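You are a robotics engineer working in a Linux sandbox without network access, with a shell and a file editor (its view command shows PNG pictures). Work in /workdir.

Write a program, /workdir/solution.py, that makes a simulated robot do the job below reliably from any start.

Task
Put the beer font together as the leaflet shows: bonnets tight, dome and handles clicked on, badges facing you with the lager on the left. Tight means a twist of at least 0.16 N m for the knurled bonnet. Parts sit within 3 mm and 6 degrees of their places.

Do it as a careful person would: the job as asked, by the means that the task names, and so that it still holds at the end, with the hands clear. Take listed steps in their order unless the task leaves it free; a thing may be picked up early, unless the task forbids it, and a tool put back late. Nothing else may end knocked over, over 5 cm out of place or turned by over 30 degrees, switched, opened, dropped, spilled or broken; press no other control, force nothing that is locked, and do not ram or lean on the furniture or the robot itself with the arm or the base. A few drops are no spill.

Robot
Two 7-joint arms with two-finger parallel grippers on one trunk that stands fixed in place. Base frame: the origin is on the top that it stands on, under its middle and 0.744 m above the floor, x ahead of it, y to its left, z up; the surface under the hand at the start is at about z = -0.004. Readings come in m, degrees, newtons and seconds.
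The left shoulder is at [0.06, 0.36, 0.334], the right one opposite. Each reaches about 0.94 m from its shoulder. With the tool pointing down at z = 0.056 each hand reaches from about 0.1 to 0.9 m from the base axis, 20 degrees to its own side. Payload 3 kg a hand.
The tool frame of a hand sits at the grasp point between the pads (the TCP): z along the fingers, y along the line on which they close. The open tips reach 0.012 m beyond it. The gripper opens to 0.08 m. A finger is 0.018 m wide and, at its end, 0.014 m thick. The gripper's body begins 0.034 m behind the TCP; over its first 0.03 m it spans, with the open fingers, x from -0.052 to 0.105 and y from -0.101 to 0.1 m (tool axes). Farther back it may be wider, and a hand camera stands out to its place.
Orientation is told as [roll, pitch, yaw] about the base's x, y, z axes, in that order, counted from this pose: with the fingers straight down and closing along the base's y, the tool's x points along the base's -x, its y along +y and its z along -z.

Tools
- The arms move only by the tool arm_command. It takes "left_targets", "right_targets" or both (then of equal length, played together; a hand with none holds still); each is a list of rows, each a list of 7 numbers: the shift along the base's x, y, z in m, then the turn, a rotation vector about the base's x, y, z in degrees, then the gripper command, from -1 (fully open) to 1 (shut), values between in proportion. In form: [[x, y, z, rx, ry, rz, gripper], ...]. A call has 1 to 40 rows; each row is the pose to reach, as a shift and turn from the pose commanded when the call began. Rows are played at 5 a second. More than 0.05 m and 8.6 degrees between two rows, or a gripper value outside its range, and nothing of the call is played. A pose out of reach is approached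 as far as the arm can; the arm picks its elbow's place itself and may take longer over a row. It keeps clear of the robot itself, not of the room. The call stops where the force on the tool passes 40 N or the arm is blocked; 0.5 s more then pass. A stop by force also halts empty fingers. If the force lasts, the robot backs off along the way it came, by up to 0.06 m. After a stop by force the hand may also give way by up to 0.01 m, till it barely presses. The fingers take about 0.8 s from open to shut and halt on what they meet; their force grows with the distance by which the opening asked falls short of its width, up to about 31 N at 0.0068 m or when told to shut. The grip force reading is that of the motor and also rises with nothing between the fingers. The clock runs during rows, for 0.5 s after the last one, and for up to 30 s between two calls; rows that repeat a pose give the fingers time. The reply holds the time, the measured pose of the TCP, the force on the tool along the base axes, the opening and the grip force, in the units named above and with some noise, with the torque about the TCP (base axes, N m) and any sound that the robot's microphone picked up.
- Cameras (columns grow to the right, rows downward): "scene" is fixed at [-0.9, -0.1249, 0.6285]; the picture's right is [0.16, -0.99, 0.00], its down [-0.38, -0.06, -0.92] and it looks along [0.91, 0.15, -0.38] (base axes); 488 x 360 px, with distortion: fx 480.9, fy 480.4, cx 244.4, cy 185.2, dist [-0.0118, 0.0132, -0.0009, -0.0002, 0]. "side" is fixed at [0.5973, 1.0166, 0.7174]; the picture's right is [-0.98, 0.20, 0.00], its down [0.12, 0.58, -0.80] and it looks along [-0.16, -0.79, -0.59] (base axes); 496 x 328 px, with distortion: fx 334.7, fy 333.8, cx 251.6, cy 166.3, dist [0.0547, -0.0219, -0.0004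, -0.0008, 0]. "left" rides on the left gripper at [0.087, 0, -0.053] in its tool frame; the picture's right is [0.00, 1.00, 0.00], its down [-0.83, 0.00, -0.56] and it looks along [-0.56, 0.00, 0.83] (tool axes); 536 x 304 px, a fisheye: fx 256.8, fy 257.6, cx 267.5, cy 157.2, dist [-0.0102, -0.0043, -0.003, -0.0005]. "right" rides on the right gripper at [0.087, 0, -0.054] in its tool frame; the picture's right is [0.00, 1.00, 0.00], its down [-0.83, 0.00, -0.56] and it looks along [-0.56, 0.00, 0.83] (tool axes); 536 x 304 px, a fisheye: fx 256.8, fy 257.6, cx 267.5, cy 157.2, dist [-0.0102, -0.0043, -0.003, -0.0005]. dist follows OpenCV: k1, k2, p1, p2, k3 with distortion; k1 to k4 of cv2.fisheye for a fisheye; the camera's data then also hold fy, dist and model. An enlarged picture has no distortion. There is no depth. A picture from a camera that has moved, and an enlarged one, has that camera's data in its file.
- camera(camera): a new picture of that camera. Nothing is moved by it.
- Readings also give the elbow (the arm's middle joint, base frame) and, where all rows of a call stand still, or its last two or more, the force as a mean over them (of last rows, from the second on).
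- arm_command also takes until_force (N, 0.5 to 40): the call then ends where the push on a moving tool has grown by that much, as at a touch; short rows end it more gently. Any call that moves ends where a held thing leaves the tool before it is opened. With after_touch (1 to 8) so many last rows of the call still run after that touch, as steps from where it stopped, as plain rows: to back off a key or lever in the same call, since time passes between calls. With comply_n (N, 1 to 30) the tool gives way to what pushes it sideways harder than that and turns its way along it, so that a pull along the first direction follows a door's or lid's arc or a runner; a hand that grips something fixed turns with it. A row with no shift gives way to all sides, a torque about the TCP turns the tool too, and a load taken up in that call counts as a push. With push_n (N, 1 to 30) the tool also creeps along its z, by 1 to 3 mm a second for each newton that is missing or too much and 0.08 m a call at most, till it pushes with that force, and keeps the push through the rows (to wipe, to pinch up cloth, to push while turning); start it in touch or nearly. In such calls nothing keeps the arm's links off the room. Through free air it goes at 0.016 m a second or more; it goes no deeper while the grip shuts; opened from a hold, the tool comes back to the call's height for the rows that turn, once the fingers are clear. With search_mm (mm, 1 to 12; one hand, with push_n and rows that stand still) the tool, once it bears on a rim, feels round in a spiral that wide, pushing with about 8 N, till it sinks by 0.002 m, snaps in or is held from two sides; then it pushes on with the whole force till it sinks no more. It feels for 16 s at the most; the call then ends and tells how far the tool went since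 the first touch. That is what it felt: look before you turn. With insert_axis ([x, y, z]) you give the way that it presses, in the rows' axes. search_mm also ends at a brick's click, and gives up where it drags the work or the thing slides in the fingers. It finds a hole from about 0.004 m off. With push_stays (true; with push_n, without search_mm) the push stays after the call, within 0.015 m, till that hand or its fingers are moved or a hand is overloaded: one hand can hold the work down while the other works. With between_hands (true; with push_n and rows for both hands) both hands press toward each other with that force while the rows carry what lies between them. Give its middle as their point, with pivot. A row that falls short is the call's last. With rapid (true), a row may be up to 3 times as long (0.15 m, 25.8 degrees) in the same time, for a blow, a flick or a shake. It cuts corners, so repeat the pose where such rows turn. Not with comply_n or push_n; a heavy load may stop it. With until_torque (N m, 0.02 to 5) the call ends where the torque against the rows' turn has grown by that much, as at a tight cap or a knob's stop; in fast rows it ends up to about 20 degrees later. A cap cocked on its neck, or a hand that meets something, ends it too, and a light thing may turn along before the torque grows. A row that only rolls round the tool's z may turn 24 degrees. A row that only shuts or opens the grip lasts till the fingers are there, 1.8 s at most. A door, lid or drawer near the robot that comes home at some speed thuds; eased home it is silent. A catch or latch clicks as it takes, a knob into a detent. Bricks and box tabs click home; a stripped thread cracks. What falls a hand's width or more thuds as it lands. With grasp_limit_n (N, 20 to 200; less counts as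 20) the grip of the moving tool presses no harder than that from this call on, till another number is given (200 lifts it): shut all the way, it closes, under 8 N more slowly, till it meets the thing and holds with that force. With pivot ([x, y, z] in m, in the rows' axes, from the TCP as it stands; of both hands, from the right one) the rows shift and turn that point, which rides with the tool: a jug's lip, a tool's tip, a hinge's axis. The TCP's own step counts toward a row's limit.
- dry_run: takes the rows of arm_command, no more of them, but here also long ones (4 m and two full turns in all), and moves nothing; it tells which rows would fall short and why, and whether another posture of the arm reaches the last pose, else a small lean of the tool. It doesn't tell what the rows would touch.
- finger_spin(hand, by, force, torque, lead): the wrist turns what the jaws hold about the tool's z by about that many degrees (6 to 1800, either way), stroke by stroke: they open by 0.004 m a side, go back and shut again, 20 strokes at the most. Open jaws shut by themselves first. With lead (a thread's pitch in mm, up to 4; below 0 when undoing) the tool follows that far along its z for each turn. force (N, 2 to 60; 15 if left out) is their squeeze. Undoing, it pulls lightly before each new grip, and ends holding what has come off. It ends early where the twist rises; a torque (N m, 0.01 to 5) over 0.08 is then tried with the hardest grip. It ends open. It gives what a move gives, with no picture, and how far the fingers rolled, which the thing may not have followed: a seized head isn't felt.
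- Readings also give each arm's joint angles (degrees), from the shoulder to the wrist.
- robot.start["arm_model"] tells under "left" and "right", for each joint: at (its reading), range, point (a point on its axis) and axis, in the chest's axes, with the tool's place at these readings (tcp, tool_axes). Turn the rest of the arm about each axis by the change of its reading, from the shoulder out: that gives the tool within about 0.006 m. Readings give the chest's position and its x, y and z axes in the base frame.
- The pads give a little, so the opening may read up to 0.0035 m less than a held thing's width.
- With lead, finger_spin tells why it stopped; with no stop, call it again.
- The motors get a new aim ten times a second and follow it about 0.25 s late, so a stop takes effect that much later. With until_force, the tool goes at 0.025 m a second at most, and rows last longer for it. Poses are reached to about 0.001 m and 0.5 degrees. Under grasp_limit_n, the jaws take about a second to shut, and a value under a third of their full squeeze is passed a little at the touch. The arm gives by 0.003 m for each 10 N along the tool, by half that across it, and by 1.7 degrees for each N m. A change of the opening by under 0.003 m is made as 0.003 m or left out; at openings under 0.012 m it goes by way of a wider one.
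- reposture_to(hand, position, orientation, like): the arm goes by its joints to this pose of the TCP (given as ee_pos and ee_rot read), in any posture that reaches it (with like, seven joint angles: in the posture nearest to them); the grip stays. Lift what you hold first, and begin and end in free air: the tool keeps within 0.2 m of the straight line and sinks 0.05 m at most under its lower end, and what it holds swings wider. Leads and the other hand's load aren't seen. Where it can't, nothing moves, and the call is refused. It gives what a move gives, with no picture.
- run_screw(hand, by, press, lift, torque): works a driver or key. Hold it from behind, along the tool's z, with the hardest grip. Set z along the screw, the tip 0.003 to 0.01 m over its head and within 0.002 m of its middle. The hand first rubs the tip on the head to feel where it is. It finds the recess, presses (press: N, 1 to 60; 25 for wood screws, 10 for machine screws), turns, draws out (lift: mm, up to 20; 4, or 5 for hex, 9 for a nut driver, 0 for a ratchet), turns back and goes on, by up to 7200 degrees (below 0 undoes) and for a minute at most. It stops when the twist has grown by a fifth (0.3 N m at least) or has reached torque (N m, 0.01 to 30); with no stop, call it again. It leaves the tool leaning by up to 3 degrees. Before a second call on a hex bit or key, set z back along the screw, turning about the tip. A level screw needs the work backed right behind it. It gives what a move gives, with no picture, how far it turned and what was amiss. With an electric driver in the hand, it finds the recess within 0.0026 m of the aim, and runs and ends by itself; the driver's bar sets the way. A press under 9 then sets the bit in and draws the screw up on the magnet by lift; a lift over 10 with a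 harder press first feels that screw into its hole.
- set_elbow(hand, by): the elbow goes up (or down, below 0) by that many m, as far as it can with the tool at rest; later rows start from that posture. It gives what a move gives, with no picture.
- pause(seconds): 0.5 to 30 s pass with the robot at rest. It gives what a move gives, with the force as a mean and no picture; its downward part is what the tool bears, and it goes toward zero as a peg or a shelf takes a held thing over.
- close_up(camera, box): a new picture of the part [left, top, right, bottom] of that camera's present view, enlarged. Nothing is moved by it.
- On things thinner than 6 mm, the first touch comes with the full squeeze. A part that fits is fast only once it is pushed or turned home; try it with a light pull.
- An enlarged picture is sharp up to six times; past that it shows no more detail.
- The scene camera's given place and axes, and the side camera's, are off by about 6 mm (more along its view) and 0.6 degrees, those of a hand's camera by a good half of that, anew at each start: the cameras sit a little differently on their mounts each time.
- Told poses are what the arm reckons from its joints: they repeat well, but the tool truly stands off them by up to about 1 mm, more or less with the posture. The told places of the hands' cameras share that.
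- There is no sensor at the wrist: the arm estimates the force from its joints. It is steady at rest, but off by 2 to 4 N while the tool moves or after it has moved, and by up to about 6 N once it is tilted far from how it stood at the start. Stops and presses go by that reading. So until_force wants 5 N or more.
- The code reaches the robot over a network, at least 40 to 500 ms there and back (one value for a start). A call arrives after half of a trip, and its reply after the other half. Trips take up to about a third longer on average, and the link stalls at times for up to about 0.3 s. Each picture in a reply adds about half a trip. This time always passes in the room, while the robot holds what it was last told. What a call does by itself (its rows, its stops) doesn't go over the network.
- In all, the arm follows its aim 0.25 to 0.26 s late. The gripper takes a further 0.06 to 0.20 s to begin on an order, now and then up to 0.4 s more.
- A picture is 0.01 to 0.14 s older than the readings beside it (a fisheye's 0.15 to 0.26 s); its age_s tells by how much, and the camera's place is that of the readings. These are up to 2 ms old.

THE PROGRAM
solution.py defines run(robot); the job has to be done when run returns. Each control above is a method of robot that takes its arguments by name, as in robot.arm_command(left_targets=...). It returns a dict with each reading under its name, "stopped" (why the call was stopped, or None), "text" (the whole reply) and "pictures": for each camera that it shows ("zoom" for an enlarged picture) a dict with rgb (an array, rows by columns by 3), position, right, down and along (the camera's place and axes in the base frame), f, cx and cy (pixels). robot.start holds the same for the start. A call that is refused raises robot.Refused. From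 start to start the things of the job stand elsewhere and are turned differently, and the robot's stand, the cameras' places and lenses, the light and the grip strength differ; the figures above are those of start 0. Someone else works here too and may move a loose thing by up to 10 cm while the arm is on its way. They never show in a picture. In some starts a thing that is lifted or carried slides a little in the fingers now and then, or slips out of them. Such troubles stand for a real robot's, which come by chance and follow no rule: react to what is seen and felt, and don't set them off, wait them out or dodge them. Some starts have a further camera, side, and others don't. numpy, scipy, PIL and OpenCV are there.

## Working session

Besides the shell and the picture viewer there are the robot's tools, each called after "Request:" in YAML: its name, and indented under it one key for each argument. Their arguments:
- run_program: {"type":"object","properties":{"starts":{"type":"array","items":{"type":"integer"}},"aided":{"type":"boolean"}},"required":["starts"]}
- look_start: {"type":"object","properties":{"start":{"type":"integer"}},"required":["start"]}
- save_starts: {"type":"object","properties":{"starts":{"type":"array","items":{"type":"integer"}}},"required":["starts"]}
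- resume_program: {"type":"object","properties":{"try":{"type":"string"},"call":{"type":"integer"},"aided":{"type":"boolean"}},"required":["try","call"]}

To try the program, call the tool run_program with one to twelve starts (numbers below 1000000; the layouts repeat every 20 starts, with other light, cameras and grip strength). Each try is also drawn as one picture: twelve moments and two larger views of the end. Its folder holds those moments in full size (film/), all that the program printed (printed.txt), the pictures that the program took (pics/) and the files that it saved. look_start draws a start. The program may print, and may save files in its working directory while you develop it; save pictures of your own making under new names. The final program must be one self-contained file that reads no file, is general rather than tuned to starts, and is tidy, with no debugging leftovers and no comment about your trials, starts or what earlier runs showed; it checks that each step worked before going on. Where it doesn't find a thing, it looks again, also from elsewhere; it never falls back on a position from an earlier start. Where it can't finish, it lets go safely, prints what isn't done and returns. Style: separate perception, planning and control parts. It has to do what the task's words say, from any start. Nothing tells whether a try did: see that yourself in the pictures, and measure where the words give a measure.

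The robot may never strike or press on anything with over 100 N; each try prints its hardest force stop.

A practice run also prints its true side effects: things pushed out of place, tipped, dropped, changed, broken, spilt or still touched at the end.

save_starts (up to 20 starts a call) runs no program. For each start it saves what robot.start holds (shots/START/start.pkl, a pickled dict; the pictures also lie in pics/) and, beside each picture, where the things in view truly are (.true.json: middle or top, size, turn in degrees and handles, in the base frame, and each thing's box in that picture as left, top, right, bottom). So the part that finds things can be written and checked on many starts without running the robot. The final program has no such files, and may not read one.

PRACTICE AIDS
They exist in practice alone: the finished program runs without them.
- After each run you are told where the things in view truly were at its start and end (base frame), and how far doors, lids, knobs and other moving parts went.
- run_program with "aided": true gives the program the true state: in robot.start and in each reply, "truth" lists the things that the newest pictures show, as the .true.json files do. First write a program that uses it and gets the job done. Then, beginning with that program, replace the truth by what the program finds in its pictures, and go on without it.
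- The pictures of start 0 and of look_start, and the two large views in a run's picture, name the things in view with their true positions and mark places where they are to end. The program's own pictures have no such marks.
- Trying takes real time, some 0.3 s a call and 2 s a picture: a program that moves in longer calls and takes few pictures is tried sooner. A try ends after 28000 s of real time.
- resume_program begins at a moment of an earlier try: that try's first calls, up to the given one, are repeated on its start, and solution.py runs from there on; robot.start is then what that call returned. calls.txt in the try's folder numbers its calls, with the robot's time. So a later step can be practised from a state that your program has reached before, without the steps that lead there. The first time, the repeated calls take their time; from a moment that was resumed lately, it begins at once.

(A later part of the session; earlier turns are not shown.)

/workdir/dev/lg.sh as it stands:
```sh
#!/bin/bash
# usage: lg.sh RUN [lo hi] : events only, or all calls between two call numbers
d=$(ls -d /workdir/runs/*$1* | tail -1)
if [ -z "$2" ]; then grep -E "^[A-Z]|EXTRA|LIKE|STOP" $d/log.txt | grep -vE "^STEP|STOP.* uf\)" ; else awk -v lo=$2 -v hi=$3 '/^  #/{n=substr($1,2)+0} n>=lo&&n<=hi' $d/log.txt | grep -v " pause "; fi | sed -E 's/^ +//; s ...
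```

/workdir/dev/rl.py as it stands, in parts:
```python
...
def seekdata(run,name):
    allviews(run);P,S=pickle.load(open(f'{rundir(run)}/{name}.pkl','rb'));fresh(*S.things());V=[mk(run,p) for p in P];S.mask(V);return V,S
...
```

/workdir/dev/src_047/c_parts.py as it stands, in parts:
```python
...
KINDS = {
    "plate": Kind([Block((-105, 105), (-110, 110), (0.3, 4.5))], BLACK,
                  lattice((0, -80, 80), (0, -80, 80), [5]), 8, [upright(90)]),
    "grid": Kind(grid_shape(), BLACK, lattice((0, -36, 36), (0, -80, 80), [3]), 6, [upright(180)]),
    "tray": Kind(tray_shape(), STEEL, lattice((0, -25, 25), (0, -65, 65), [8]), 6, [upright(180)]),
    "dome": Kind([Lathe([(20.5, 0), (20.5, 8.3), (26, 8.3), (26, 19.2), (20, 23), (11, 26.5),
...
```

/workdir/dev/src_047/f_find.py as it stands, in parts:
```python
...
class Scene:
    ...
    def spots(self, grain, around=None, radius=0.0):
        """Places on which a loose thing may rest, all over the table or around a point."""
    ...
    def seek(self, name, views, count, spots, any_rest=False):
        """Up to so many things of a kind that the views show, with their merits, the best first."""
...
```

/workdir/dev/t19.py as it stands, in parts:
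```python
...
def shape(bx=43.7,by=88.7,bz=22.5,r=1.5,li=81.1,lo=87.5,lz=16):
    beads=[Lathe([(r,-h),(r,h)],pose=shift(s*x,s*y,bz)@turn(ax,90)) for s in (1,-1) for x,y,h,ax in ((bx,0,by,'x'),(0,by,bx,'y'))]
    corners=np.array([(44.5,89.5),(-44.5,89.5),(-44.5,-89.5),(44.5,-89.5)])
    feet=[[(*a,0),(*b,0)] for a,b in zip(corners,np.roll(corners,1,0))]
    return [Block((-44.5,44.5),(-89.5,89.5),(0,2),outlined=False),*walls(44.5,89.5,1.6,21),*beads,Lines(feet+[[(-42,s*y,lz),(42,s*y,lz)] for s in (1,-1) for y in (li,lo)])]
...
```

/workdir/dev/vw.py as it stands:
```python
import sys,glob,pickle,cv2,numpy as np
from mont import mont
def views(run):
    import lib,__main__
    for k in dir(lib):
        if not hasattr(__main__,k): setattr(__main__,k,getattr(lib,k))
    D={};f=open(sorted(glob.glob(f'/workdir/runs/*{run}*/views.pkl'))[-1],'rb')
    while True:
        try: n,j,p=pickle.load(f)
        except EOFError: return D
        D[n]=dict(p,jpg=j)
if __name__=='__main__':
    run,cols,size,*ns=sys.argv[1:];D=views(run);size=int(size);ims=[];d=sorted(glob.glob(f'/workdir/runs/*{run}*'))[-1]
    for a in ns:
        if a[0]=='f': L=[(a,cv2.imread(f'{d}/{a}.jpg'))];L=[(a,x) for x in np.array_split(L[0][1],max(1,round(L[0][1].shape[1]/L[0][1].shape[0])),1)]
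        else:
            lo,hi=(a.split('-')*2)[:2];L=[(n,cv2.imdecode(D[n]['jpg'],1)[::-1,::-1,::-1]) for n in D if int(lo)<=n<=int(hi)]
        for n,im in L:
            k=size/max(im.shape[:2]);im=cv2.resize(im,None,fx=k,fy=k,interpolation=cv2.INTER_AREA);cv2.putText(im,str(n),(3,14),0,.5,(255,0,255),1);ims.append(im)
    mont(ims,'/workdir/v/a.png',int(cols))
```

```bash
cd /workdir; cat src/d_view.py src/f_find.py
```

```text
# ======================================================================================
# Perception
# ======================================================================================

def sample(image, pixels):
    """The image's values at the pixels, which may be an array of any shape."""
    flat = np.ascontiguousarray(pixels, np.float32).reshape(-1, 2)
    padded = np.resize(flat, (len(flat) // 1024 + 1, 1024, 2))
    values = cv2.remap(image, padded, None, cv2.INTER_LINEAR, borderMode=cv2.BORDER_REPLICATE)
    values = values.reshape(-1, *image.shape[2:])[:len(flat)]
    return values.reshape(*pixels.shape[:-1], *image.shape[2:])


class View:
    """An enlarged picture, which is free of distortion, with the pose of its camera."""

    def __init__(self, picture, camera, tool, opening):
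        self.rgb = picture["rgb"]
        self.focal = picture["f"]
        self.centre = np.array([picture["cx"], picture["cy"]])
        self.told = shift(picture["position"])
        axes = np.column_stack([picture["right"], picture["down"], picture["along"]])
        self.told[:3, :3] = Rotation.from_matrix(axes).as_matrix()
        self.camera, self.tool, self.opening = camera, tool, opening
        self.hand = [Thing("hand", finger_shape(opening) + HAND_BODY[:1], tool)]
        self.levels, self.fields = [], {}
        self.smooth = cv2.blur(self.rgb, (3, 3))
        self.light = np.clip(np.percentile(self.smooth[::4, ::4, 0], 70), 110, 190)
        self.clear = np.ones(self.rgb.shape[:2], np.float32)

    @property
    def pose(self):
        return self.told @ self.camera.correction

    @property
    def eye(self):
        return self.pose[:3, 3]

    def project(self, points):
        pose = self.pose
        local = (points - pose[:3, 3]) @ pose[:3, :3]
        return self.centre + self.focal * local[..., :2] / np.maximum(local[..., 2:], 1e-4)

    def rays(self, pixels):
        flat = (np.asarray(pixels, float) - self.centre) / self.focal
        return np.concatenate([flat, np.ones_like(flat[..., :1])], -1) @ self.pose[:3, :3].T

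    def contains(self, pixels, border=3):
        size = np.array(self.rgb.shape[1::-1])
        return ((pixels >= border) & (pixels <= size - 1 - border)).all(-1)

    def shows(self, middle, radius):
        return self.contains(self.project(middle), -radius / self.pixel_size(middle))

    def cover(self, things):
        """Leaves out the parts of the picture that these things fill."""
        for thing in things:
            for solid in thing.solids:
                points = thing.point(apply(solid.pose, solid.surface(25)))
                points = points[apply(inverse(self.pose), points)[:, 2] > 0.02]
                if len(points):
                    hull = cv2.convexHull(self.project(points).astype(np.int32))
                    cv2.fillConvexPoly(self.clear, hull, 0)
        self.fields.clear()

    def cover_edges(self, things):
        """Leaves out the edges of these things, so that they do not pass for those of others."""
        for thing in things:
            points = self.outline(thing, 0.003)[0]
            for point, pixel in zip(points, self.project(points).round().astype(int)):
                cv2.circle(self.clear, pixel, round(0.0025 / self.pixel_size(point)), 0, -1)
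        self.fields.clear()

    def seen(self, pixels):
        return sample(self.clear, pixels) * self.contains(pixels)

    def pixel_size(self, point):
        return max(apply(inverse(self.pose), point)[2], 0.03) / self.focal

    def normals(self, points, along):
        """The unit normals, in the picture, of edges through the points."""
        step = unit(self.project(points + along * 1e-4) - self.project(points))
        return np.stack([-step[:, 1], step[:, 0]], 1)

    def level(self, index):
        """The picture halved so many times, its dark tones stretched and its colours deepened."""
        if not self.levels:
            tones = 26 * np.sqrt(self.rgb.astype(np.float32) + 20)
            hues = cv2.GaussianBlur(tones - tones.mean(2, keepdims=True), (0, 0), 1.0)
            self.levels.append(cv2.GaussianBlur(tones, (0, 0), 0.7) + 2 * hues)
        while len(self.levels) <= index:
            self.levels.append(cv2.pyrDown(self.levels[-1]))
        return self.levels[index]

    def colours(self, points):
        """The colours of those points that are seen, and which these are."""
        pixels = self.project(points)
        seen = self.seen(pixels) > 0.9
        return 5.0 + sample(self.smooth, pixels[seen]), seen

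    def tinted(self, points, colour):
        """For each point: whether it has a colour in that range, and whether it is seen at all."""
        colours, seen = self.colours(points)
        red, green, blue = (colours / self.camera.cast).T
        found = np.stack([np.log(red / green), np.log(green / blue),
                          np.maximum(red, green) / self.light], 1)
        result = np.array([seen, seen], float)
        low, high = np.transpose(colour)
        result[0, seen] = ((found > low) & (found < high)).all(1)
        return result

    def shade(self, points):
        """For each point: the logarithm of its brightness, if it is seen, and whether it is."""
        pixels = self.project(points)
        seen = self.seen(pixels) > 0.9
        brightness = (5.0 + sample(self.smooth, pixels).mean(-1)) / self.light
        return np.array([seen * np.log(brightness), seen])

    def field(self, index):
        """For each pixel of a level: the doubled direction of its edge, and whether it counts."""
        if index not in self.fields:
            dx = cv2.Scharr(self.level(index), cv2.CV_32F, 1, 0, scale=1 / 32)
            dy = cv2.Scharr(self.level(index), cv2.CV_32F, 0, 1, scale=1 / 32)
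            xx, yy, xy = (dx * dx).sum(2), (dy * dy).sum(2), (dx * dy).sum(2)
            energy = xx + yy
            floor = (2 * np.median(energy) + 0.5 * cv2.GaussianBlur(energy, (0, 0), 3)
                     + (self.level(index).mean(2) / 85) ** 3)
            gain = 0.8 / (energy + floor) + 0.5 / (energy + floor + 1500)
            edges = np.dstack([(xx - yy) * gain, 2 * xy * gain])
            edges -= 0.7 * cv2.GaussianBlur(edges, (0, 0), 8)  # wood grain runs one way all over
            counts = np.pad(self.clear[::2 ** index, ::2 ** index][1:-1, 1:-1], 1)[..., None]
            self.fields[index] = np.dstack([edges * counts, counts])
        return self.fields[index]

    def agreement(self, points, along, offsets, tolerance):
        """For each offset: how much of the edges the picture bears out, and how much it shows."""
        index = int(np.clip(math.log2(tolerance / self.pixel_size(points.mean(0))) + 0.5, 0, 5))
        nx, ny = self.normals(points, along).T
        weight = length(np.cross(along, unit(points - self.eye)))
        wanted = (np.stack([nx * nx - ny * ny, 2 * nx * ny, 1 + 0 * nx]) * weight).T
        local = (apply(inverse(self.pose), points).T.astype(np.float32)[:, None]
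                 + (offsets @ self.pose[:3, :3]).T.astype(np.float32)[:, :, None])
        focal, cx, cy = np.float32([self.focal, *self.centre]) / 2 ** index
        gain = focal / np.maximum(local[2], 1e-3)
        found = cv2.remap(self.field(index), local[0] * gain + cx, local[1] * gain + cy,
                          cv2.INTER_LINEAR)
        sums = np.einsum("opc,pc->co", found, wanted.astype(np.float32))
        return np.array([sums[0] + sums[1], sums[2]])

    def snap(self, points, along, reach):
        """Finds the picture's edge near each point: its pixel, its normal and a weight."""
        reach = max(reach / self.pixel_size(points.mean(0)), 2.0)
        index = int(np.clip(math.log2(reach / 5), 0, 4))
        stride = 2 ** index
        steps = span(reach / stride + 2, 1.0)
        pixels, normals = self.project(points), self.normals(points, along)
        across = pixels[:, None] / stride + steps[:, None] * normals[:, None]
        sideways = span(2, 1.0)[:, None, None, None] * (normals[:, None, ::-1] * [1, -1])
        colours = sample(self.level(index), across + sideways).mean(0)
        slope = length(colours[:, 2:] - colours[:, :-2]) / 2
        before, here, after = slope[:, :-2], slope[:, 1:-1], slope[:, 2:]
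        nearness = np.exp(-(steps[2:-2] * stride / reach) ** 2)
        merit = np.where((here >= before) & (here > after), here / (here + 15) * nearness, 0)
        pick = np.arange(len(points)), merit.argmax(1)
        before, here, after = before[pick], here[pick], after[pick]
        fine = np.clip(0.5 * (after - before) / np.maximum(2 * here - before - after, 1e-6), -1, 1)
        found = pixels + ((steps[2:-2][pick[1]] + fine) * stride)[:, None] * normals
        weight = (merit[pick] > 0) * here ** 2 / (here ** 2 + 36) * self.seen(found)
        return found, normals, weight

    def edge_planes(self, points, along, reach):
        """The planes through the eye and the edges found near the points, with weights."""
        found, normals, weight = self.snap(points, along, reach)
        planes = np.cross(self.rays(found), self.rays(found + normals[:, ::-1] * [1, -1]))
        return unit(planes), weight

    def outline(self, thing, spacing, others=()):
        points, along = thing.outline(self.eye, spacing, [*others, *self.hand])
        inside = self.contains(self.project(points))
        return points[inside], along[inside]


def tint_share(views, points, colour):
    """For each point, the share of the views in which it has the colour."""
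    if not len(points):
        return np.zeros(0)
    middle = points.mean(0)
    radius = length(points - middle).max() + 0.01
    hits, seen = sum((view.tinted(points, colour) for view in views if view.shows(middle, radius)),
                     np.zeros((2, len(points))))
    return hits / (seen + np.clip(0.02 * len(views), 0.02, 0.4))


def merit(thing, views, tolerance, others):
    """From 0 to 1, how well edges and colour together bear a thing out."""
    kind = KINDS[thing.kind]
    tint = tint_share(views, thing.point(kind.probes), kind.colour).mean()
    return grade(thing, views, tolerance, others) * min(1, 0.3 + tint)


def resting(name, rest, scale):
    """A thing in one of its rests over the origin, in all the turns worth telling apart."""
    kind, (pose, period) = KINDS[name], rest
    pose = pose.copy()
    pose[:3, 3] *= scale * MM
    thing = Thing(name, kind.solids, pose, scale)
    count = math.ceil(math.radians(period) * thing.ball()[1] / (2.4 * kind.grain))
    return [thing.at(turn("z", yaw) @ pose) for yaw in np.linspace(0, period, count or 1, False)]


def sweep(name, rests, scale, views, spots, count):
    """The likeliest guesses for a thing that rests on one of the spots, so many for each region."""
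    kind, scores, guesses = KINDS[name], [], []
    for rest in rests:
        turns = resting(name, rest, scale)
        probes = np.array([guess.point(kind.probes) for guess in turns])
        height = probes[:, 0].mean(0)
        likely = spots[tint_share(views, spots + height, kind.colour) > 0.34]
        if kind.hollow and rest is kind.rests[0]:
            likely = likely[tint_share(views, likely + height * UP, DARK) > 0.34]
        cells = np.floor(likely[:, :2] / (0.12 if height[2] > 0.018 else 0.4)) @ [1, 100]
        for cell in np.unique(cells):
            here = likely[cells == cell]
            middle = here.mean(0)
            table = np.array([match(guess.at(shift(middle) @ guess.pose), views, here - middle,
                                    kind.grain, samples=32) for guess in turns])
            top = np.argsort(-table.max(0))[:1500]
            here, best, best_turn = here[top], table.max(0)[top], table.argmax(0)[top]
            points = here[:, None] + probes[best_turn]
            tint = tint_share(views, points.reshape(-1, 3), kind.colour).reshape(len(top), -1)
            best *= 0.2 + tint.mean(1)
            for _ in range(count):
                index = best.argmax()
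                guess = turns[best_turn[index]]
                scores.append(best[index])
                guesses.append(guess.at(shift(here[index]) @ guess.pose))
                best[length(here - here[index]) < 5 * kind.grain] = -1
    return [guesses[index] for index in np.argsort(scores)[::-1] if scores[index] > 0]


def is_round(thing):
    return isinstance(thing.solids[0], Lathe)


def is_badge(thing):
    return thing.kind.endswith("badge")


def is_large(thing):
    return thing.kind in ("tray", "grid")


def is_lying(thing):
    return abs(thing.axis[2]) < 0.6


def spun(thing, axis, degrees):
    """The thing turned about an axis through its middle."""
    middle = thing.ball()[0]
    return thing.at(shift(middle) @ turn(axis, degrees) @ shift(-middle) @ thing.pose)


def levelled(thing):
    """The thing set truly upright, or a badge truly flat, if it is nearly so."""
    flat = is_badge(thing) and is_lying(thing)
    axis = thing.pose[:3, 0] * thing.pose[2, 0] if flat else thing.axis
    lean = angle_between(axis, UP)
    return spun(thing, np.cross(axis, UP), lean * (lean < 8))


def print_contrast(badge, views):
    """How clearly the views show the disc that is printed near the top of a badge's face."""
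    points = badge.point(lattice([-4], (0, -17, 17), (39, 41))).reshape(3, 2, 3)
    facing = [view for view in views if unit(badge.origin - view.eye) @ badge.pose[:3, 0] > 0.3]
    total, seen = sum((view.shade(points).sum(2) for view in facing), np.zeros((2, 3)))
    shades = total / (seen + 0.1) * (1 if badge.kind == "cider badge" else -1)
    return shades[0] - shades[1:].max()


def as_printed(badge, views):
    """A badge turned so that its print is where the views show it, or else away from them."""
    ways = [badge, *(spun(badge, axis, 180) for axis in badge.pose[:3, 2::-1].T)]
    contrasts = [print_contrast(way, views) for way in ways]
    if max(contrasts) > 0.2:
        return ways[np.argmax(contrasts)]
    return max(ways[:2], key=lambda way: (views[-1].eye - way.origin) @ way.pose[:3, 0])


def as_bored(bonnet, views):
    """A bonnet turned so that the hole in its top and the bore below are as the views show them."""
    doubt = 0.0
    for view in views:
        from_above = (view.eye - bonnet.ball()[0]) @ bonnet.axis > 0
        face = bonnet.solids[0].profile[int(from_above), 1]
        rings = [Lathe([(radius, face)], [(radius, face)], outlined=False)
                 for radius in (HOLE, BORE)]
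        hole, bore = (match(Thing("ring", [ring], bonnet.pose, bonnet.scale), [view],
                            np.zeros((1, 3)), 0.0006)[0] for ring in rings)
        doubt += bore - hole if from_above else hole - bore
    return spun(bonnet, bonnet.pose[:3, 0], 180 * (doubt > 0.25))


def as_shown(part, views):
    """A part whose outline is the same either way round, turned as the views show it to be."""
    if is_badge(part) and is_lying(part):
        return as_printed(part, views)
    return as_bored(part, views) if part.kind == "bonnet" else part
< truncated lines 309-320 >
..., views, reach, finest, others, height=0.0):
    """Searches about a resting thing's place, from coarse to fine, then fits it to the views."""
    axes = [UP, thing.pose[:3, 1]] if is_lying(thing) else [UP] * (not is_round(thing))
    tolerance = reach / 6
    offsets = lattice(span(reach, tolerance), span(reach, tolerance), span(height, 0.003))
    while True:
        angle = math.degrees(2 * tolerance / thing.ball()[1])
        guesses = [thing] + [spun(thing, axis, sign * angle) for axis in axes for sign in (1, -1)]
        thing = best_match(guesses, views, offsets, tolerance, others)
        if tolerance < finest * MM:
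            break
        tolerance *= 0.6
        near = span(4 * tolerance, 0.8 * tolerance)
        offsets = lattice(near, near, span(min(height, tolerance), tolerance))
    tilt = 10 if is_lying(thing) else 1
    return fit(thing, views, freedom((5, 5, 2), (tilt, tilt, 10)),
               np.array([2.2, 1.6, 1, 1]) * finest, others)


def settle(guess, views, reach, finest, others, height=0.0):
    """Homes in on a guess, a lying one both ways round. Returns its merit and the fit."""
    fits = [home_in(spun(guess, UP, way), views, reach, finest, others, height)
            for way in ((0, 180) if is_lying(guess) and is_round(guess) else (0,))]
    return max(((merit(thing, views, 0.7 * finest * MM, others), thing) for thing in fits),
               key=lambda pair: pair[0])


def propped(part, views, others):
    """The best fit for a flat part that may rest on something at one side."""
    guesses = []
    for roll, pitch in lattice(span(8, 2), span(15, 3)):
        guess = spun(spun(part, part.pose[:3, 0], roll), part.pose[:3, 1], pitch)
        rise = part.corners()[:, 2].min() - guess.corners()[:, 2].min()
        guesses.append(guess.at(shift(rise * UP) @ guess.pose))
    near = span(0.008, 0.002)
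    guess = best_match(guesses, views, lattice(near, near, span(0.006, 0.002)), 0.002, others)
    return fit(guess, views, freedom(3, 3), (2.5, 1.5, 1, 0.6, 0.4), others)


def find_from_near(part, views, others):
    """A resting part as close views show it, with its grade. The later views must agree alone.

    Of fits that are about as good, it takes the one that has the part nearest to where it was.
    """
    level = levelled(part)
    fits = [home_in(part, views, 0.003, 0.4, others),
            fit(level, views, freedom((5, 5, 2), (1, 1, 10)), (5, 3, 2, 1.2, 0.7, 0.4), others)]
    fits += [settle(level.at(shift(rise * UP) @ level.pose), views, 4 * KINDS[part.kind].grain, 0.4,
                    others)[1] for rise in span(0.005, 0.0025)]
    fits += [propped(level, views, others)] if is_large(part) else []
    scores = np.array([[grades(seen, some, others) for some in (views, views[len(views) // 2:])]
                       for seen in fits]).min(1).mean(1)
    moved = length(np.array([seen.ball()[0] for seen in fits]) - part.ball()[0])
    best = (scores - 10 * np.minimum(moved, 0.005 if is_large(part) else 0.008)).argmax()
    seen = fits[best]
    if part.kind in ("seal", "bonnet"):
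        seen = spun(seen, UP, 180 * (seen.axis @ part.axis < 0))
    return scores[best], as_shown(seen, views)


def find_in_hand(held, views):
    """A held part as the hand's own camera shows it, with its grade.

    It may have slid or swung between the pads, and the grid may have turned about its knob.
    The farther a fit has it from where it was, the better that fit has to be.
    """
    tool, play = views[0].tool, 20 * held.ball()[1]
    tolerance, down = max(0.7, play), unit(tool[:3, :3] @ (tool[2, :3] * [-1, 0, -1]))
    if held.kind == "seal":
        held = Thing("seal", seal_shape((views[0].opening / MM + PAD_GIVE) / held.scale),
                     held.pose, held.scale)

    def search(thing, way, pivot, degrees, sideways=0):
        guesses = [thing.at(pivot @ turn("y", angle) @ inverse(pivot) @ thing.pose)
                   for angle in span(degrees, 3)]
        offsets = lattice(range(-8, 17), span(sideways, 1.5)) @ [way, tool[:3, 0]] * MM
        return best_match(guesses, views, offsets, tolerance * MM, toll=5)

    slid = [search(held, way, held.pose @ turn("x", 90), 24 * (held.kind == "grid"))
            for way in (down, tool[:3, 2])]
    swung = [search(slid[0], down, tool, degrees) for degrees in (3, 48)]
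    sidled = search(held, tool[:3, 2], tool, 9, 12)
    spread = freedom((0.6, 1, 1), (play, min(2 * play, 1.5), play), 1.5, tool)
    fits = [fit(guess, views, spread, (2 * tolerance, 1.2 * tolerance, 0.7, 0.4))
            for guess in (held, *slid, *swung, sidled)]
    moves = np.array([difference(held.pose, seen.pose) for seen in fits])
    doubts = 1 + 25 * length(moves[:, :3]) + 2.5 * np.abs(moves[:, 3:] @ tool[:3, 1])
    scores = np.array([grades(seen, views).mean() for seen in fits])
    best = (scores / doubts)[:-1].argmax()
    if scores[-1] > 1.35 * scores[best] + 0.01 and held.kind != "seal":
        best = -1
    return scores[best], fits[best]


def find_seated(part, views, others):
    """A part as it sits at or over its seat, with its grade. A piston that is stuck may lean."""
    lean, margin = (10, 0.035) if part.kind == "piston" else (0, 0.08)
    guesses = [part.at(part.pose @ turn("x", roll) @ turn("y", pitch))
               for roll, pitch in lattice(span(lean, 5), span(lean, 5))]
    offsets = lattice(span(0.004, 0.001), span(0.004, 0.001), np.arange(-2, 26) * MM)
    fits = [fit(guess, views, freedom(2, 4), (2, 1.2, 0.7, 0.4), others)
            for guess in (part, best_match(guesses, views, offsets, 0.0008, others))]
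    scores = [grade(thing, views, 0.0004, others) for thing in fits]
    best = int(scores[1] > scores[0] + margin)
    return scores[best], fits[best]


def shows_seal(views, font, seat):
    """Whether the red of a seal shows in the mouth of a tap."""
    mouth = font.point(lattice(seat[0] + span(6, 1.5), seat[1] + span(6, 1.5), [TAP_TOP]))
    return tint_share(views, mouth, RED).mean() > 0.08


def find_font(views):
    """A first guess at the font, from its dark plate and then from its whole outline."""
    spots = lattice(np.arange(0, 0.75, 0.008), span(0.5, 0.008), [-0.005])
    guesses = [Thing("font", font_shape(), plate.pose @ turn("z", yaw + more)
                     @ shift(0.06 * scale, 0, 0), scale)
               for plate in sweep("plate", KINDS["plate"].rests, 1.0, views, spots, 2)[:2]
               for yaw, more, scale in lattice(range(0, 360, 90), (-2, 2), (0.96, 1.04))]
    near = span(0.016, 0.004)
    return best_match(guesses, views, lattice(near, near, span(0.008, 0.008)), 0.005)


def find_rack(font, views):
    guess = Thing("rack", rack_shape(), font.pose, font.scale)
    offsets = lattice(span(0.1, 0.004), span(0.1, 0.004) - 0.27, [0]) @ font.pose[:3, :3].T
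    return fit(best_match([guess], views, offsets, 0.003), views, freedom((5, 5, 0), (0, 0, 5)),
               (4, 3, 1.5))


def find_leaflet(font, views):
    """The leaflet, which faces much as the font does, by the dark plan on it and by its outline."""
    guess = Thing("leaflet", leaflet_shape(), font.pose)
    offsets = lattice(span(0.5, 0.007), span(0.7, 0.007), [0])

    def shade(ys):
        points = guess.point(on_leaflet(ys, (-24, -10, 5))) + offsets[:, None]
        total, seen = sum(view.shade(points) for view in views).sum(2)
        return total / (seen + 2)

    paper = np.min([shade([y]) for y in (-46, 46, 70, 160)], 0)
    contrast = np.minimum(paper - np.max([shade([y]) for y in span(28, 28)], 0), 0.6)
    likely = np.argsort(-contrast)[:400]
    plan, fits = guess.point(on_leaflet([0], [0]))[0], []
    for scale in 1.02 + span(0.09, 0.03):
        guesses = []
        for yaw in span(12, 2):
            tried = guess.at(font.pose @ turn("z", yaw), scale)
            moves = offsets[likely] + (plan - tried.point(on_leaflet([0], [0]))) * [1, 1, 0]
            scores = match(tried, views, moves, 0.006) + 0.6 * contrast[likely]
            guesses.append((scores.max(), tried.at(shift(moves[scores.argmax()]) @ tried.pose)))
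        fits.append(fit(max(guesses, key=lambda pair: pair[0])[1], views,
                        freedom((10, 10, 0), (0, 0, 3), 3), (8, 6, 4, 3)))
    return best_match(fits, views, np.zeros((1, 3)), 0.003)


class Scene:
    """Where everything is believed to be."""

    def __init__(self, font, views):
        self.font = font
        self.stand = Thing("stand", stand_shape(), np.eye(4))
        self.beyond = Thing("beyond", beyond_shape(), font.pose)
        self.loose, self.fitted, self.leaflets = [], {}, []
        self.mislaid, self.disproved = [], []
        self.mask(views)
        self.rack = find_rack(font, views)
        self.leaflets.append(find_leaflet(font, views))
        self.ground = [corner for thing in (font, self.rack, *self.leaflets)
                       for corner in thing.corners()] + [(0.1, 0.4, 0), (0.1, -0.4, 0)]

    @property
    def table(self):
        return self.font.origin[2]

    def things(self, without=None):
        everything = [self.font, self.rack, self.stand, self.beyond, *self.leaflets,
                      *self.fitted.values(), *self.loose]
        return [thing for thing in everything if thing is not without]

    def greys(self):
        """Points without colour, on the font's plate and on the leaflet's paper."""
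        return np.vstack([self.font.point(lattice(span(30, 10), (-80, -60, 60, 80), [PLATE_TOP])),
                          self.leaflets[0].point(on_leaflet((-46, 46, 70, 160), span(30, 6)))])

    def disprove(self, part):
        """Notes that a part is to be sought anew, and that its place has misled once."""
        self.disproved.append(part)
        self.mislaid.append(part)

    def font_near(self, seat, views):
        """The font, placed by what close views show of it and its fittings around a seat."""
        fittings = [placed(solid, shift(step.seat)) for step, part in self.fitted.items()
                    if step.kind in ("piston", "bonnet") and step.seat != seat
                    for solid in part.solids]
        solids = [solid for solid in self.font.solids + fittings
                  if solid.distance(apply(solid.into, [seat]))[0] < 120]
        others = [part for step, part in self.fitted.items()
                  if step.kind not in ("seal", "piston", "bonnet") or step.seat == seat]
        seen = fit(Thing("font", solids, self.font.pose, self.font.scale), views,
                   freedom(1.5, 0.05), (2.5, 1.5, 0.8, 0.5), others)
        return self.font.at(seen.pose)

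    def near(self, thing, views):
        """The things that may hide some of this one in the views."""
        middle, radius = thing.ball()
        eyes = np.unique([view.eye.round(2) for view in views], axis=0)
        sight = np.linspace(middle, eyes, 30).reshape(-1, 3)
        return [other for other in self.things(thing)
                if other.distance(sight).min() < radius]

    def mask(self, views):
        """Leaves tall fixed things, and the edges of flat ones, out of views of the table."""
        tall = [Thing(thing.kind, [solid for solid in thing.solids
                                   if apply(solid.pose, solid.corners())[:, 2].max() > 20],
                      thing.pose, thing.scale) for thing in (self.font, self.stand)]
        plate = Thing("plate", self.font.solids[:1] + frame_shape(True), self.font.pose,
                      self.font.scale)
        aloft = [part for part in self.fitted.values() if part.origin[2] > self.table + 0.1]
        for view in views:
            view.clear[:] = 1
            view.cover([*tall, *aloft, *self.leaflets, *view.hand])
            view.cover_edges([plate, self.stand])

    def within(self, spots):
        """Those spots that lie amid things seen to stand on the table, and so on the table."""
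        hull = cv2.convexHull(np.array(self.ground)[:, :2].astype(np.float32))
        return spots[[cv2.pointPolygonTest(hull, tuple(spot[:2]), True) > 0.02 for spot in spots]]

    def beside(self, part, distance):
        """The loose parts of other kinds that come so near to this one, the nearest first."""
        gaps = {other: part.distance(other.surface(0.005)).min() for other in self.loose
                if other.kind != part.kind}
        return sorted((other for other in gaps if gaps[other] < distance), key=gaps.get)

    def spots(self, grain, around=None, radius=0.0):
        """Places on which a loose thing may rest, all over the table or around a point."""
        step = 1.25 * grain
        if around is None:
            spots = lattice(np.arange(-0.28, 0.8, step), span(0.7, step), [self.table])
        else:
            spots = lattice(around[0] + span(radius, step), around[1] + span(radius, step),
                            [self.table])
        spots = spots[self.beyond.distance(spots) > 0.018]
        tops = {"font": PLATE_TOP, "rack": RACK_TOP, "tray": 2, "grid": 3.5}
        for base in self.things():
            if base.kind in tops:
                on = base.solids[0].distance(base.drawn(spots) * [1, 1, 0]) < 1
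                spots[on, 2] = base.point(0, 0, tops[base.kind])[2]
        return spots

    def facing(self, part, views):
        """A part the way round that it is seen to be. A standing badge faces as the font does."""
        if is_badge(part) and not is_lying(part):
            return spun(part, part.axis, 180 * (part.pose[:3, 0] @ self.font.pose[:3, 0] < 0))
        return as_shown(levelled(part) if is_badge(part) else part, views)

    def seek(self, name, views, count, spots, any_rest=False):
        """Up to so many things of a kind that the views show, with their merits, the best first."""
        kind, taken, found = KINDS[name], self.things(), []

        def has_room(thing):
            return all((other.distance(thing.point(kind.probes)) < 0.0005).mean() < 0.4
                       and length(other.ball()[0] - thing.ball()[0]) > 0.01 for other in taken)

        for thing in taken:
            if thing.kind in (name, "grid") and thing in self.loose:
                spots = spots[thing.distance(spots) > 0.004]
        guesses = sweep(name, kind.rests[:None if any_rest else kind.usual], self.font.scale,
                        views, spots, 6)
        guesses = sorted(itertools.islice(filter(has_room, guesses), 30),
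                         key=lambda guess: -merit(guess, views, kind.grain, ()))
        fits = [settle(guess, views, 3 * kind.grain, 1.3, self.near(guess, views), 0.003)
                for guess in guesses[:3 + 3 * count]]
        fits = [(score * 0.75 ** sum(length(ghost.ball()[0] - thing.ball()[0]) < 0.015
                                     for ghost in self.disproved), thing) for score, thing in fits]
        for score, thing in sorted(fits, key=lambda pair: -pair[0]):
            if has_room(thing):
                found.append((score, self.facing(thing, views)))
                taken.append(thing)
        return found[:count]
```

```bash
cd /workdir/dev; sed -n '/def take_stock/,/^$/p' ../src/n_scout.py; cat > t84.py <<'E'
from rl import *
import resource,time,traceback,sys
resource.setrlimit(resource.RLIMIT_AS,(2600<<20,2600<<20))
rss=lambda:resource.getrusage(resource.RUSAGE_SELF).ru_maxrss>>10
V,S=seekdata('048_start104','seek66_cide');print(rss(),V[0].rgb.shape)
for name in ('seal','bonnet','piston','handle'):
    t=time.time()
    try: r=S.seek(name,V,2,S.spots(KINDS[name].grain))
    except Exception: print(''.join(traceback.format_exc().splitlines(True)[-16:]));break
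    print(name,[(round(m,2),(x.origin*1e3).round()) for m,x in r],rss(),f'{time.time()-t:.0f}s',flush=True)
E
python3 t84.py 2>&1 | cut -c1-200
```

```text
    def take_stock(self, names):
        """Gets its bearings and finds the named parts, from afar or else from near."""
        views = self.get_bearings()
        scene = self.rig.scene
        for name in sorted(set(names), key=list(KINDS).index):
            found = scene.seek(name, views, names.count(name), scene.spots(KINDS[name].grain))
            scene.loose += [thing for score, thing in found if score > self.POSSIBLE]
        scene.ground += [thing.origin for thing in scene.loose]
        for name in names:
            if sum(part.kind == name for part in scene.loose) < names.count(name):
                self.find(name)

180 (536, 536, 3)
seal [(np.float64(0.72), array([341., 299., -11.])), (np.float64(0.7), array([138.,   6., -10.]))] 370 3s
bonnet [(np.float64(0.53), array([535.,  25., -11.])), (np.float64(0.46), array([403., 328., -11.]))] 422 3s
piston [(np.float64(0.49), array([446., -32., -10.])), (np.float64(0.46), array([513., -27., -10.]))] 437 7s
handle [(np.float64(0.45), array([ 444., -152.,   -1.]))] 437 9s
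```

```bash
cd /workdir; W=190 dev/lg.sh 048_start109 170 199 | grep -v repos | head -30; W=200 M=1 dev/lg.sh 048_start109 190 190 | head -2;  grep -A20 '^191 ' runs/048_start109/texts.txt | grep -E 'went|stopped' | cut -c1-250; cd runs/048_start109; python3 -c "
import cv2,numpy as np
I=[cv2.imread(f'f{k}.jpg') for k in (13,15,17)]
I=[cv2.resize(i,None,fx=1200/i.shape[1],fy=1200/i.shape[1]) if i.shape[1]>1200 else np.pad(i,((0,0),(0,1200-i.shape[1]),(0,0))) for i in I]
cv2.imwrite('/workdir/v/a.png',np.vstack(I))"
```

```text
#170 l 8x[-19.1,-13.0,-27.6] uf=7 [114.6,-196.9,15.7] F [-0.6,2.4,-1.0] w 29.0 0.1  
#171 l 3x[0.0,0.0,0.0] grasp_limit_n=200 [114.8,-196.8,15.6] F [-0.4,1.5,-0.7] w 14.1 30.2  
#172 l 4x[-0.1,0.6,35.0] [114.4,-196.3,50.7] F [-0.5,-0.9,-2.0] w 14.1 29.9  
#173 l 4x[21.3,14.4,30.7] [135.7,-181.7,81.0] F [-2.1,1.3,-2.1] w 14.1 30.1  
FIT12 check_load grid [0.11 -0.04 0.44] [0.03 -0.15 0.37] s0.998 g0.46>0.73 m0.59
LOAD 
#183 l 6x[39.9,3.3,-30.0] uf=12 [286.8,-26.4,64.8] F [-0.7,-2.3,1.3] w 13.9 30.3  
FIT13 font_near font [-0.29 0.13 -0.2] [0. 0. -0.] s1.000 g0.72>0.78 
FIT14 check_load grid [0.06 0.12 1.11] [-1.18 1.88 1.31] s0.996 g0.06>0.42 m0.37
LOAD 
#189 l 2x[-0.7,-0.1,-15.1] uf=12 [286.3,-26.4,49.5] F [0.6,-2.1,-0.8] w 13.9 30.3  
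#190 l 11x[0.0,0.0,-23.5] uf=7 [286.2,-26.6,44.3] F [0.6,-1.7,3.0] w 13.9 30.2  STOP row 5 (left uf) 
#191 l 3x[0.0,0.0,0.0] push_n=8 search_mm=4 insert_axis=[0,0,-1] [284.1,-24.9,35.1] F [0.6,-2.3,2.8] w 14.2 30.5  STOP row 3 (left hand): it sank and bears again,or is held from two sides; t
#192 l 5x[0.0,0.0,-8.9] uf=7 [284.1,-24.9,35.3] F [-0.3,-4.8,3.4] w 14.2 29.6  STOP row 3 (left uf) 
ENTER drip grid True [-1.91 4.05 -3.07] 
#193 l 3x[1.2,-2.2,1.0] [284.5,-25.9,35.4] F [-1.5,0.8,2.4] w 14.1 30.0  
FASTEN drip grid True
#194 l 3x[0.0,0.0,0.0] [284.4,-25.9,35.4] F [-0.5,-2.4,0.3] w 29.1 0.0  
#195 l 4x[-23.1,5.5,25.9] uf=12 [261.9,-21.2,61.9] F [-0.6,-2.5,1.0] w 29.1 0.1  
#199 l 5x[-39.9,-2.8,30.0] uf=12 [222.1,-24.2,91.6] F [0.9,-1.4,1.6] w 29.1 0.0  
#190 l 11x[0.0,0.0,-23.5] uf=7 [286.2,-26.6,44.3] F [0.6,-1.7,3.0] w 13.9 30.2 M [0.23,0.47,0.42] R [0.1,38.2,170.9] STOP row 5 (left uf) 
the left tool went since the first touch: [-0.0025, 0.0017, -0.0092]
```

View /workdir/v/a.png

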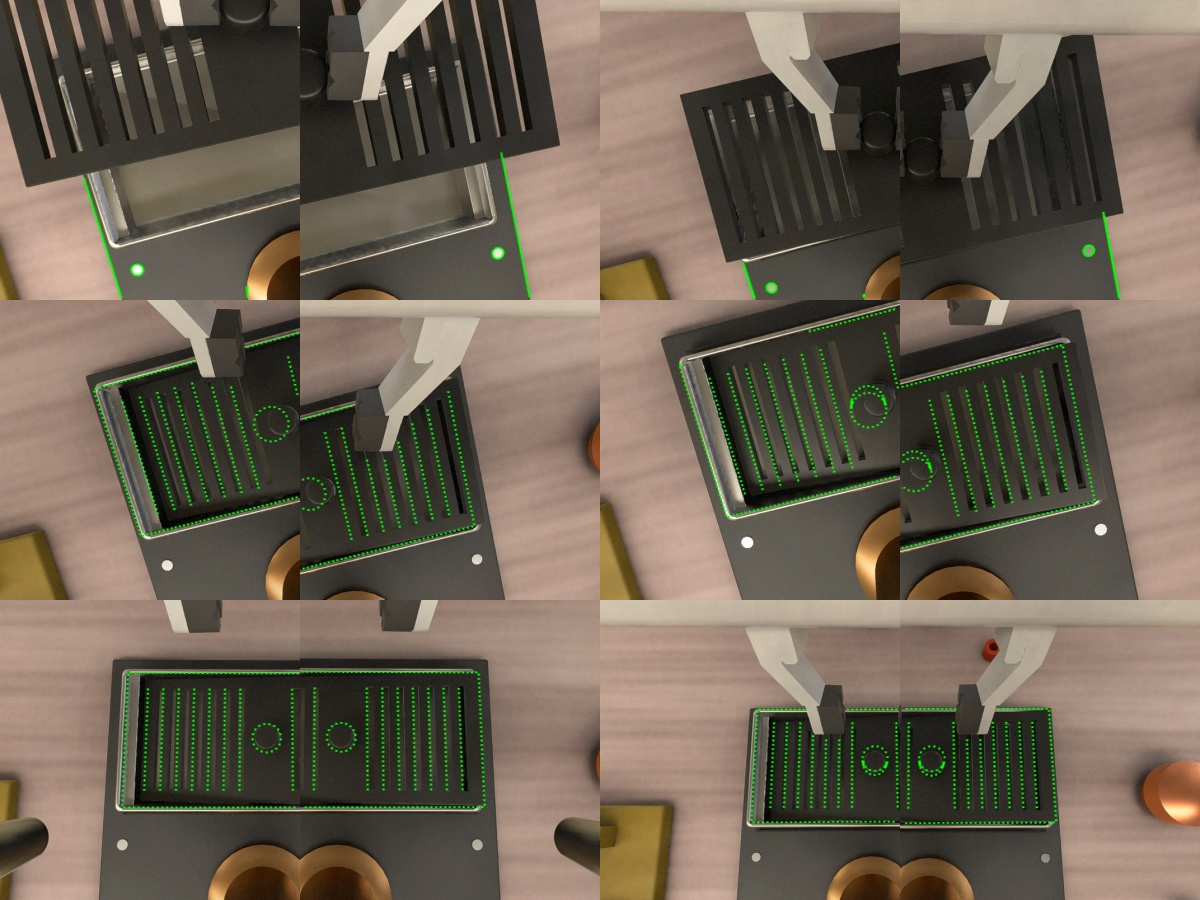

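```bash
cd /workdir; n=$(grep -n 'STEP.*right piston' runs/048_start108/log.txt | sed -E 's/.*@([0-9]+).*/\1/'); W=150 dev/lg.sh 048_start108 $((n+20)) $((n+62)) | grep -v repos | head -24; cd runs/048_start108; python3 -c "
import cv2,numpy as np
I=[cv2.imread(f'f{k}.jpg') for k in (36,38,39,37)]
cv2.imwrite('/workdir/v/a.png',np.vstack([np.hstack(I[:2]),np.hstack(I[2:])]))"; sed -n '/    def find(/,/    def read(/p' /workdir/src/n_scout.py; grep -n "POSSIBLE" /workdir/src/n_scout.py | head -1
```

```text
#350 r 5x[0.0,-0.9,-40.4] uf=12 [356.0,-126.8,275.0] F [0.9,-0.3,-0.1] w 10.1 36.3  
FIT34 font_near font [-0.25 -0.2 -0.01] [-0.02 -0.02 0.02] s1.000 g0.45>0.48 
FIT35 check_load piston [0.38 0.11 0.01] [0.07 -0.07 0.] s1.011 g0.38>0.48 m0.42
LOAD 
#354 r 3x[0.7,0.2,-25.7] uf=12 [356.4,-127.1,249.2] F [0.5,-1.0,0.6] w 10.1 35.8  
#355 r 26x[0.0,0.0,-41.4] uf=12 [357.7,-126.4,238.9] F [-0.1,-0.8,0.5] w 10.1 36.6  STOP row 11 (right uf) 
#356 r 20x[0.0,0.0,-30.4] uf=29 [358.7,-125.1,218.9] F [-1.0,-2.2,21.4] w 10.3 36.2  
ENTER right piston True [2.54 0.95 -4.88] 
#357 r 3x[0.0,0.0,10.4] [358.1,-125.5,220.8] F [3.6,0.9,1.4] w 10.6 36.3  
FASTEN right piston True
#358 r 3x[0.0,0.0,0.0] [358.1,-125.5,220.8] F [0.5,-1.6,-1.1] w 25.3 0.0  
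#359 r 4x[0.6,0.9,36.9] uf=12 [357.7,-126.1,255.6] F [0.5,-0.6,0.3] w 25.3 0.1  
#362 r 5x[0.0,0.0,40.0] uf=12 [357.1,-126.4,295.9] F [0.8,-0.7,-0.2] w 25.3 0.1  
FIT36 seen_on_seat piston [-0.03 -0.1 -2.39] [0.14 2.69 -0.] s1.000 g0.17>0.46 m0.46
SEEN right piston (False,([-0.89,-0.7 ,2.58]),'')
MEND piston right 0.0 0.40548650496141725
#365 r 3x[0.0,0.0,0.0] [357.1,-126.4,295.6] F [0.8,-0.7,-0.2] w 25.3 0.1  
#369 r 5x[0.0,0.1,-49.7] uf=12 [356.2,-127.6,259.7] F [1.6,0.2,-0.2] w 25.3 0.0  
FIT37 font_near font [0.04 -0.73 -0.72] [-0.06 -0.03 0.03] s1.000 g0.20>0.46 
FIT38 seen_on_seat piston [1.01 -0.43 -0.71] [-2.1 7.67 0.2] s1.000 g0.02>0.61 m0.61
SEEN right piston (False,([-2.62,-3.59,0.99]),'')
SETBACK the right piston is not in its place
CHOOSE @371 right piston ('left','tilt',0,0.0,0.11,0.025) 1s
#372 l 3x[0.0,0.0,0.0] [145.6,848.0,467.8] F [-0.1,0.5,0.5] w 25.1 0.0  
    def find(self, name, last_place=None):
        """Looks for a part: where it last was, then all over from afar, then closely."""
        scene, found = self.rig.scene, []
        centre = scene.font.origin if last_place is None else last_place
        places = sorted(lattice((0.07, 0.3, 0.53), span(0.46, 0.23), [0]),
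                        key=lambda place: length(place - centre))
        searches = [functools.partial(self.seek_around, name, place) for place in [centre, *places]]
        searches.insert(1, functools.partial(self.seek_all_over, name))
        for index, search in enumerate(searches):
            found = sorted(found + search(), key=lambda pair: -pair[0])
            if found and found[0][0] > max(self.LIKELY - 0.04 * index, self.POSSIBLE):
                break
        scene.loose += [thing for score, thing in found[:1] if score > self.POSSIBLE]



4:    LIKELY, POSSIBLE = 0.32, 0.2
```

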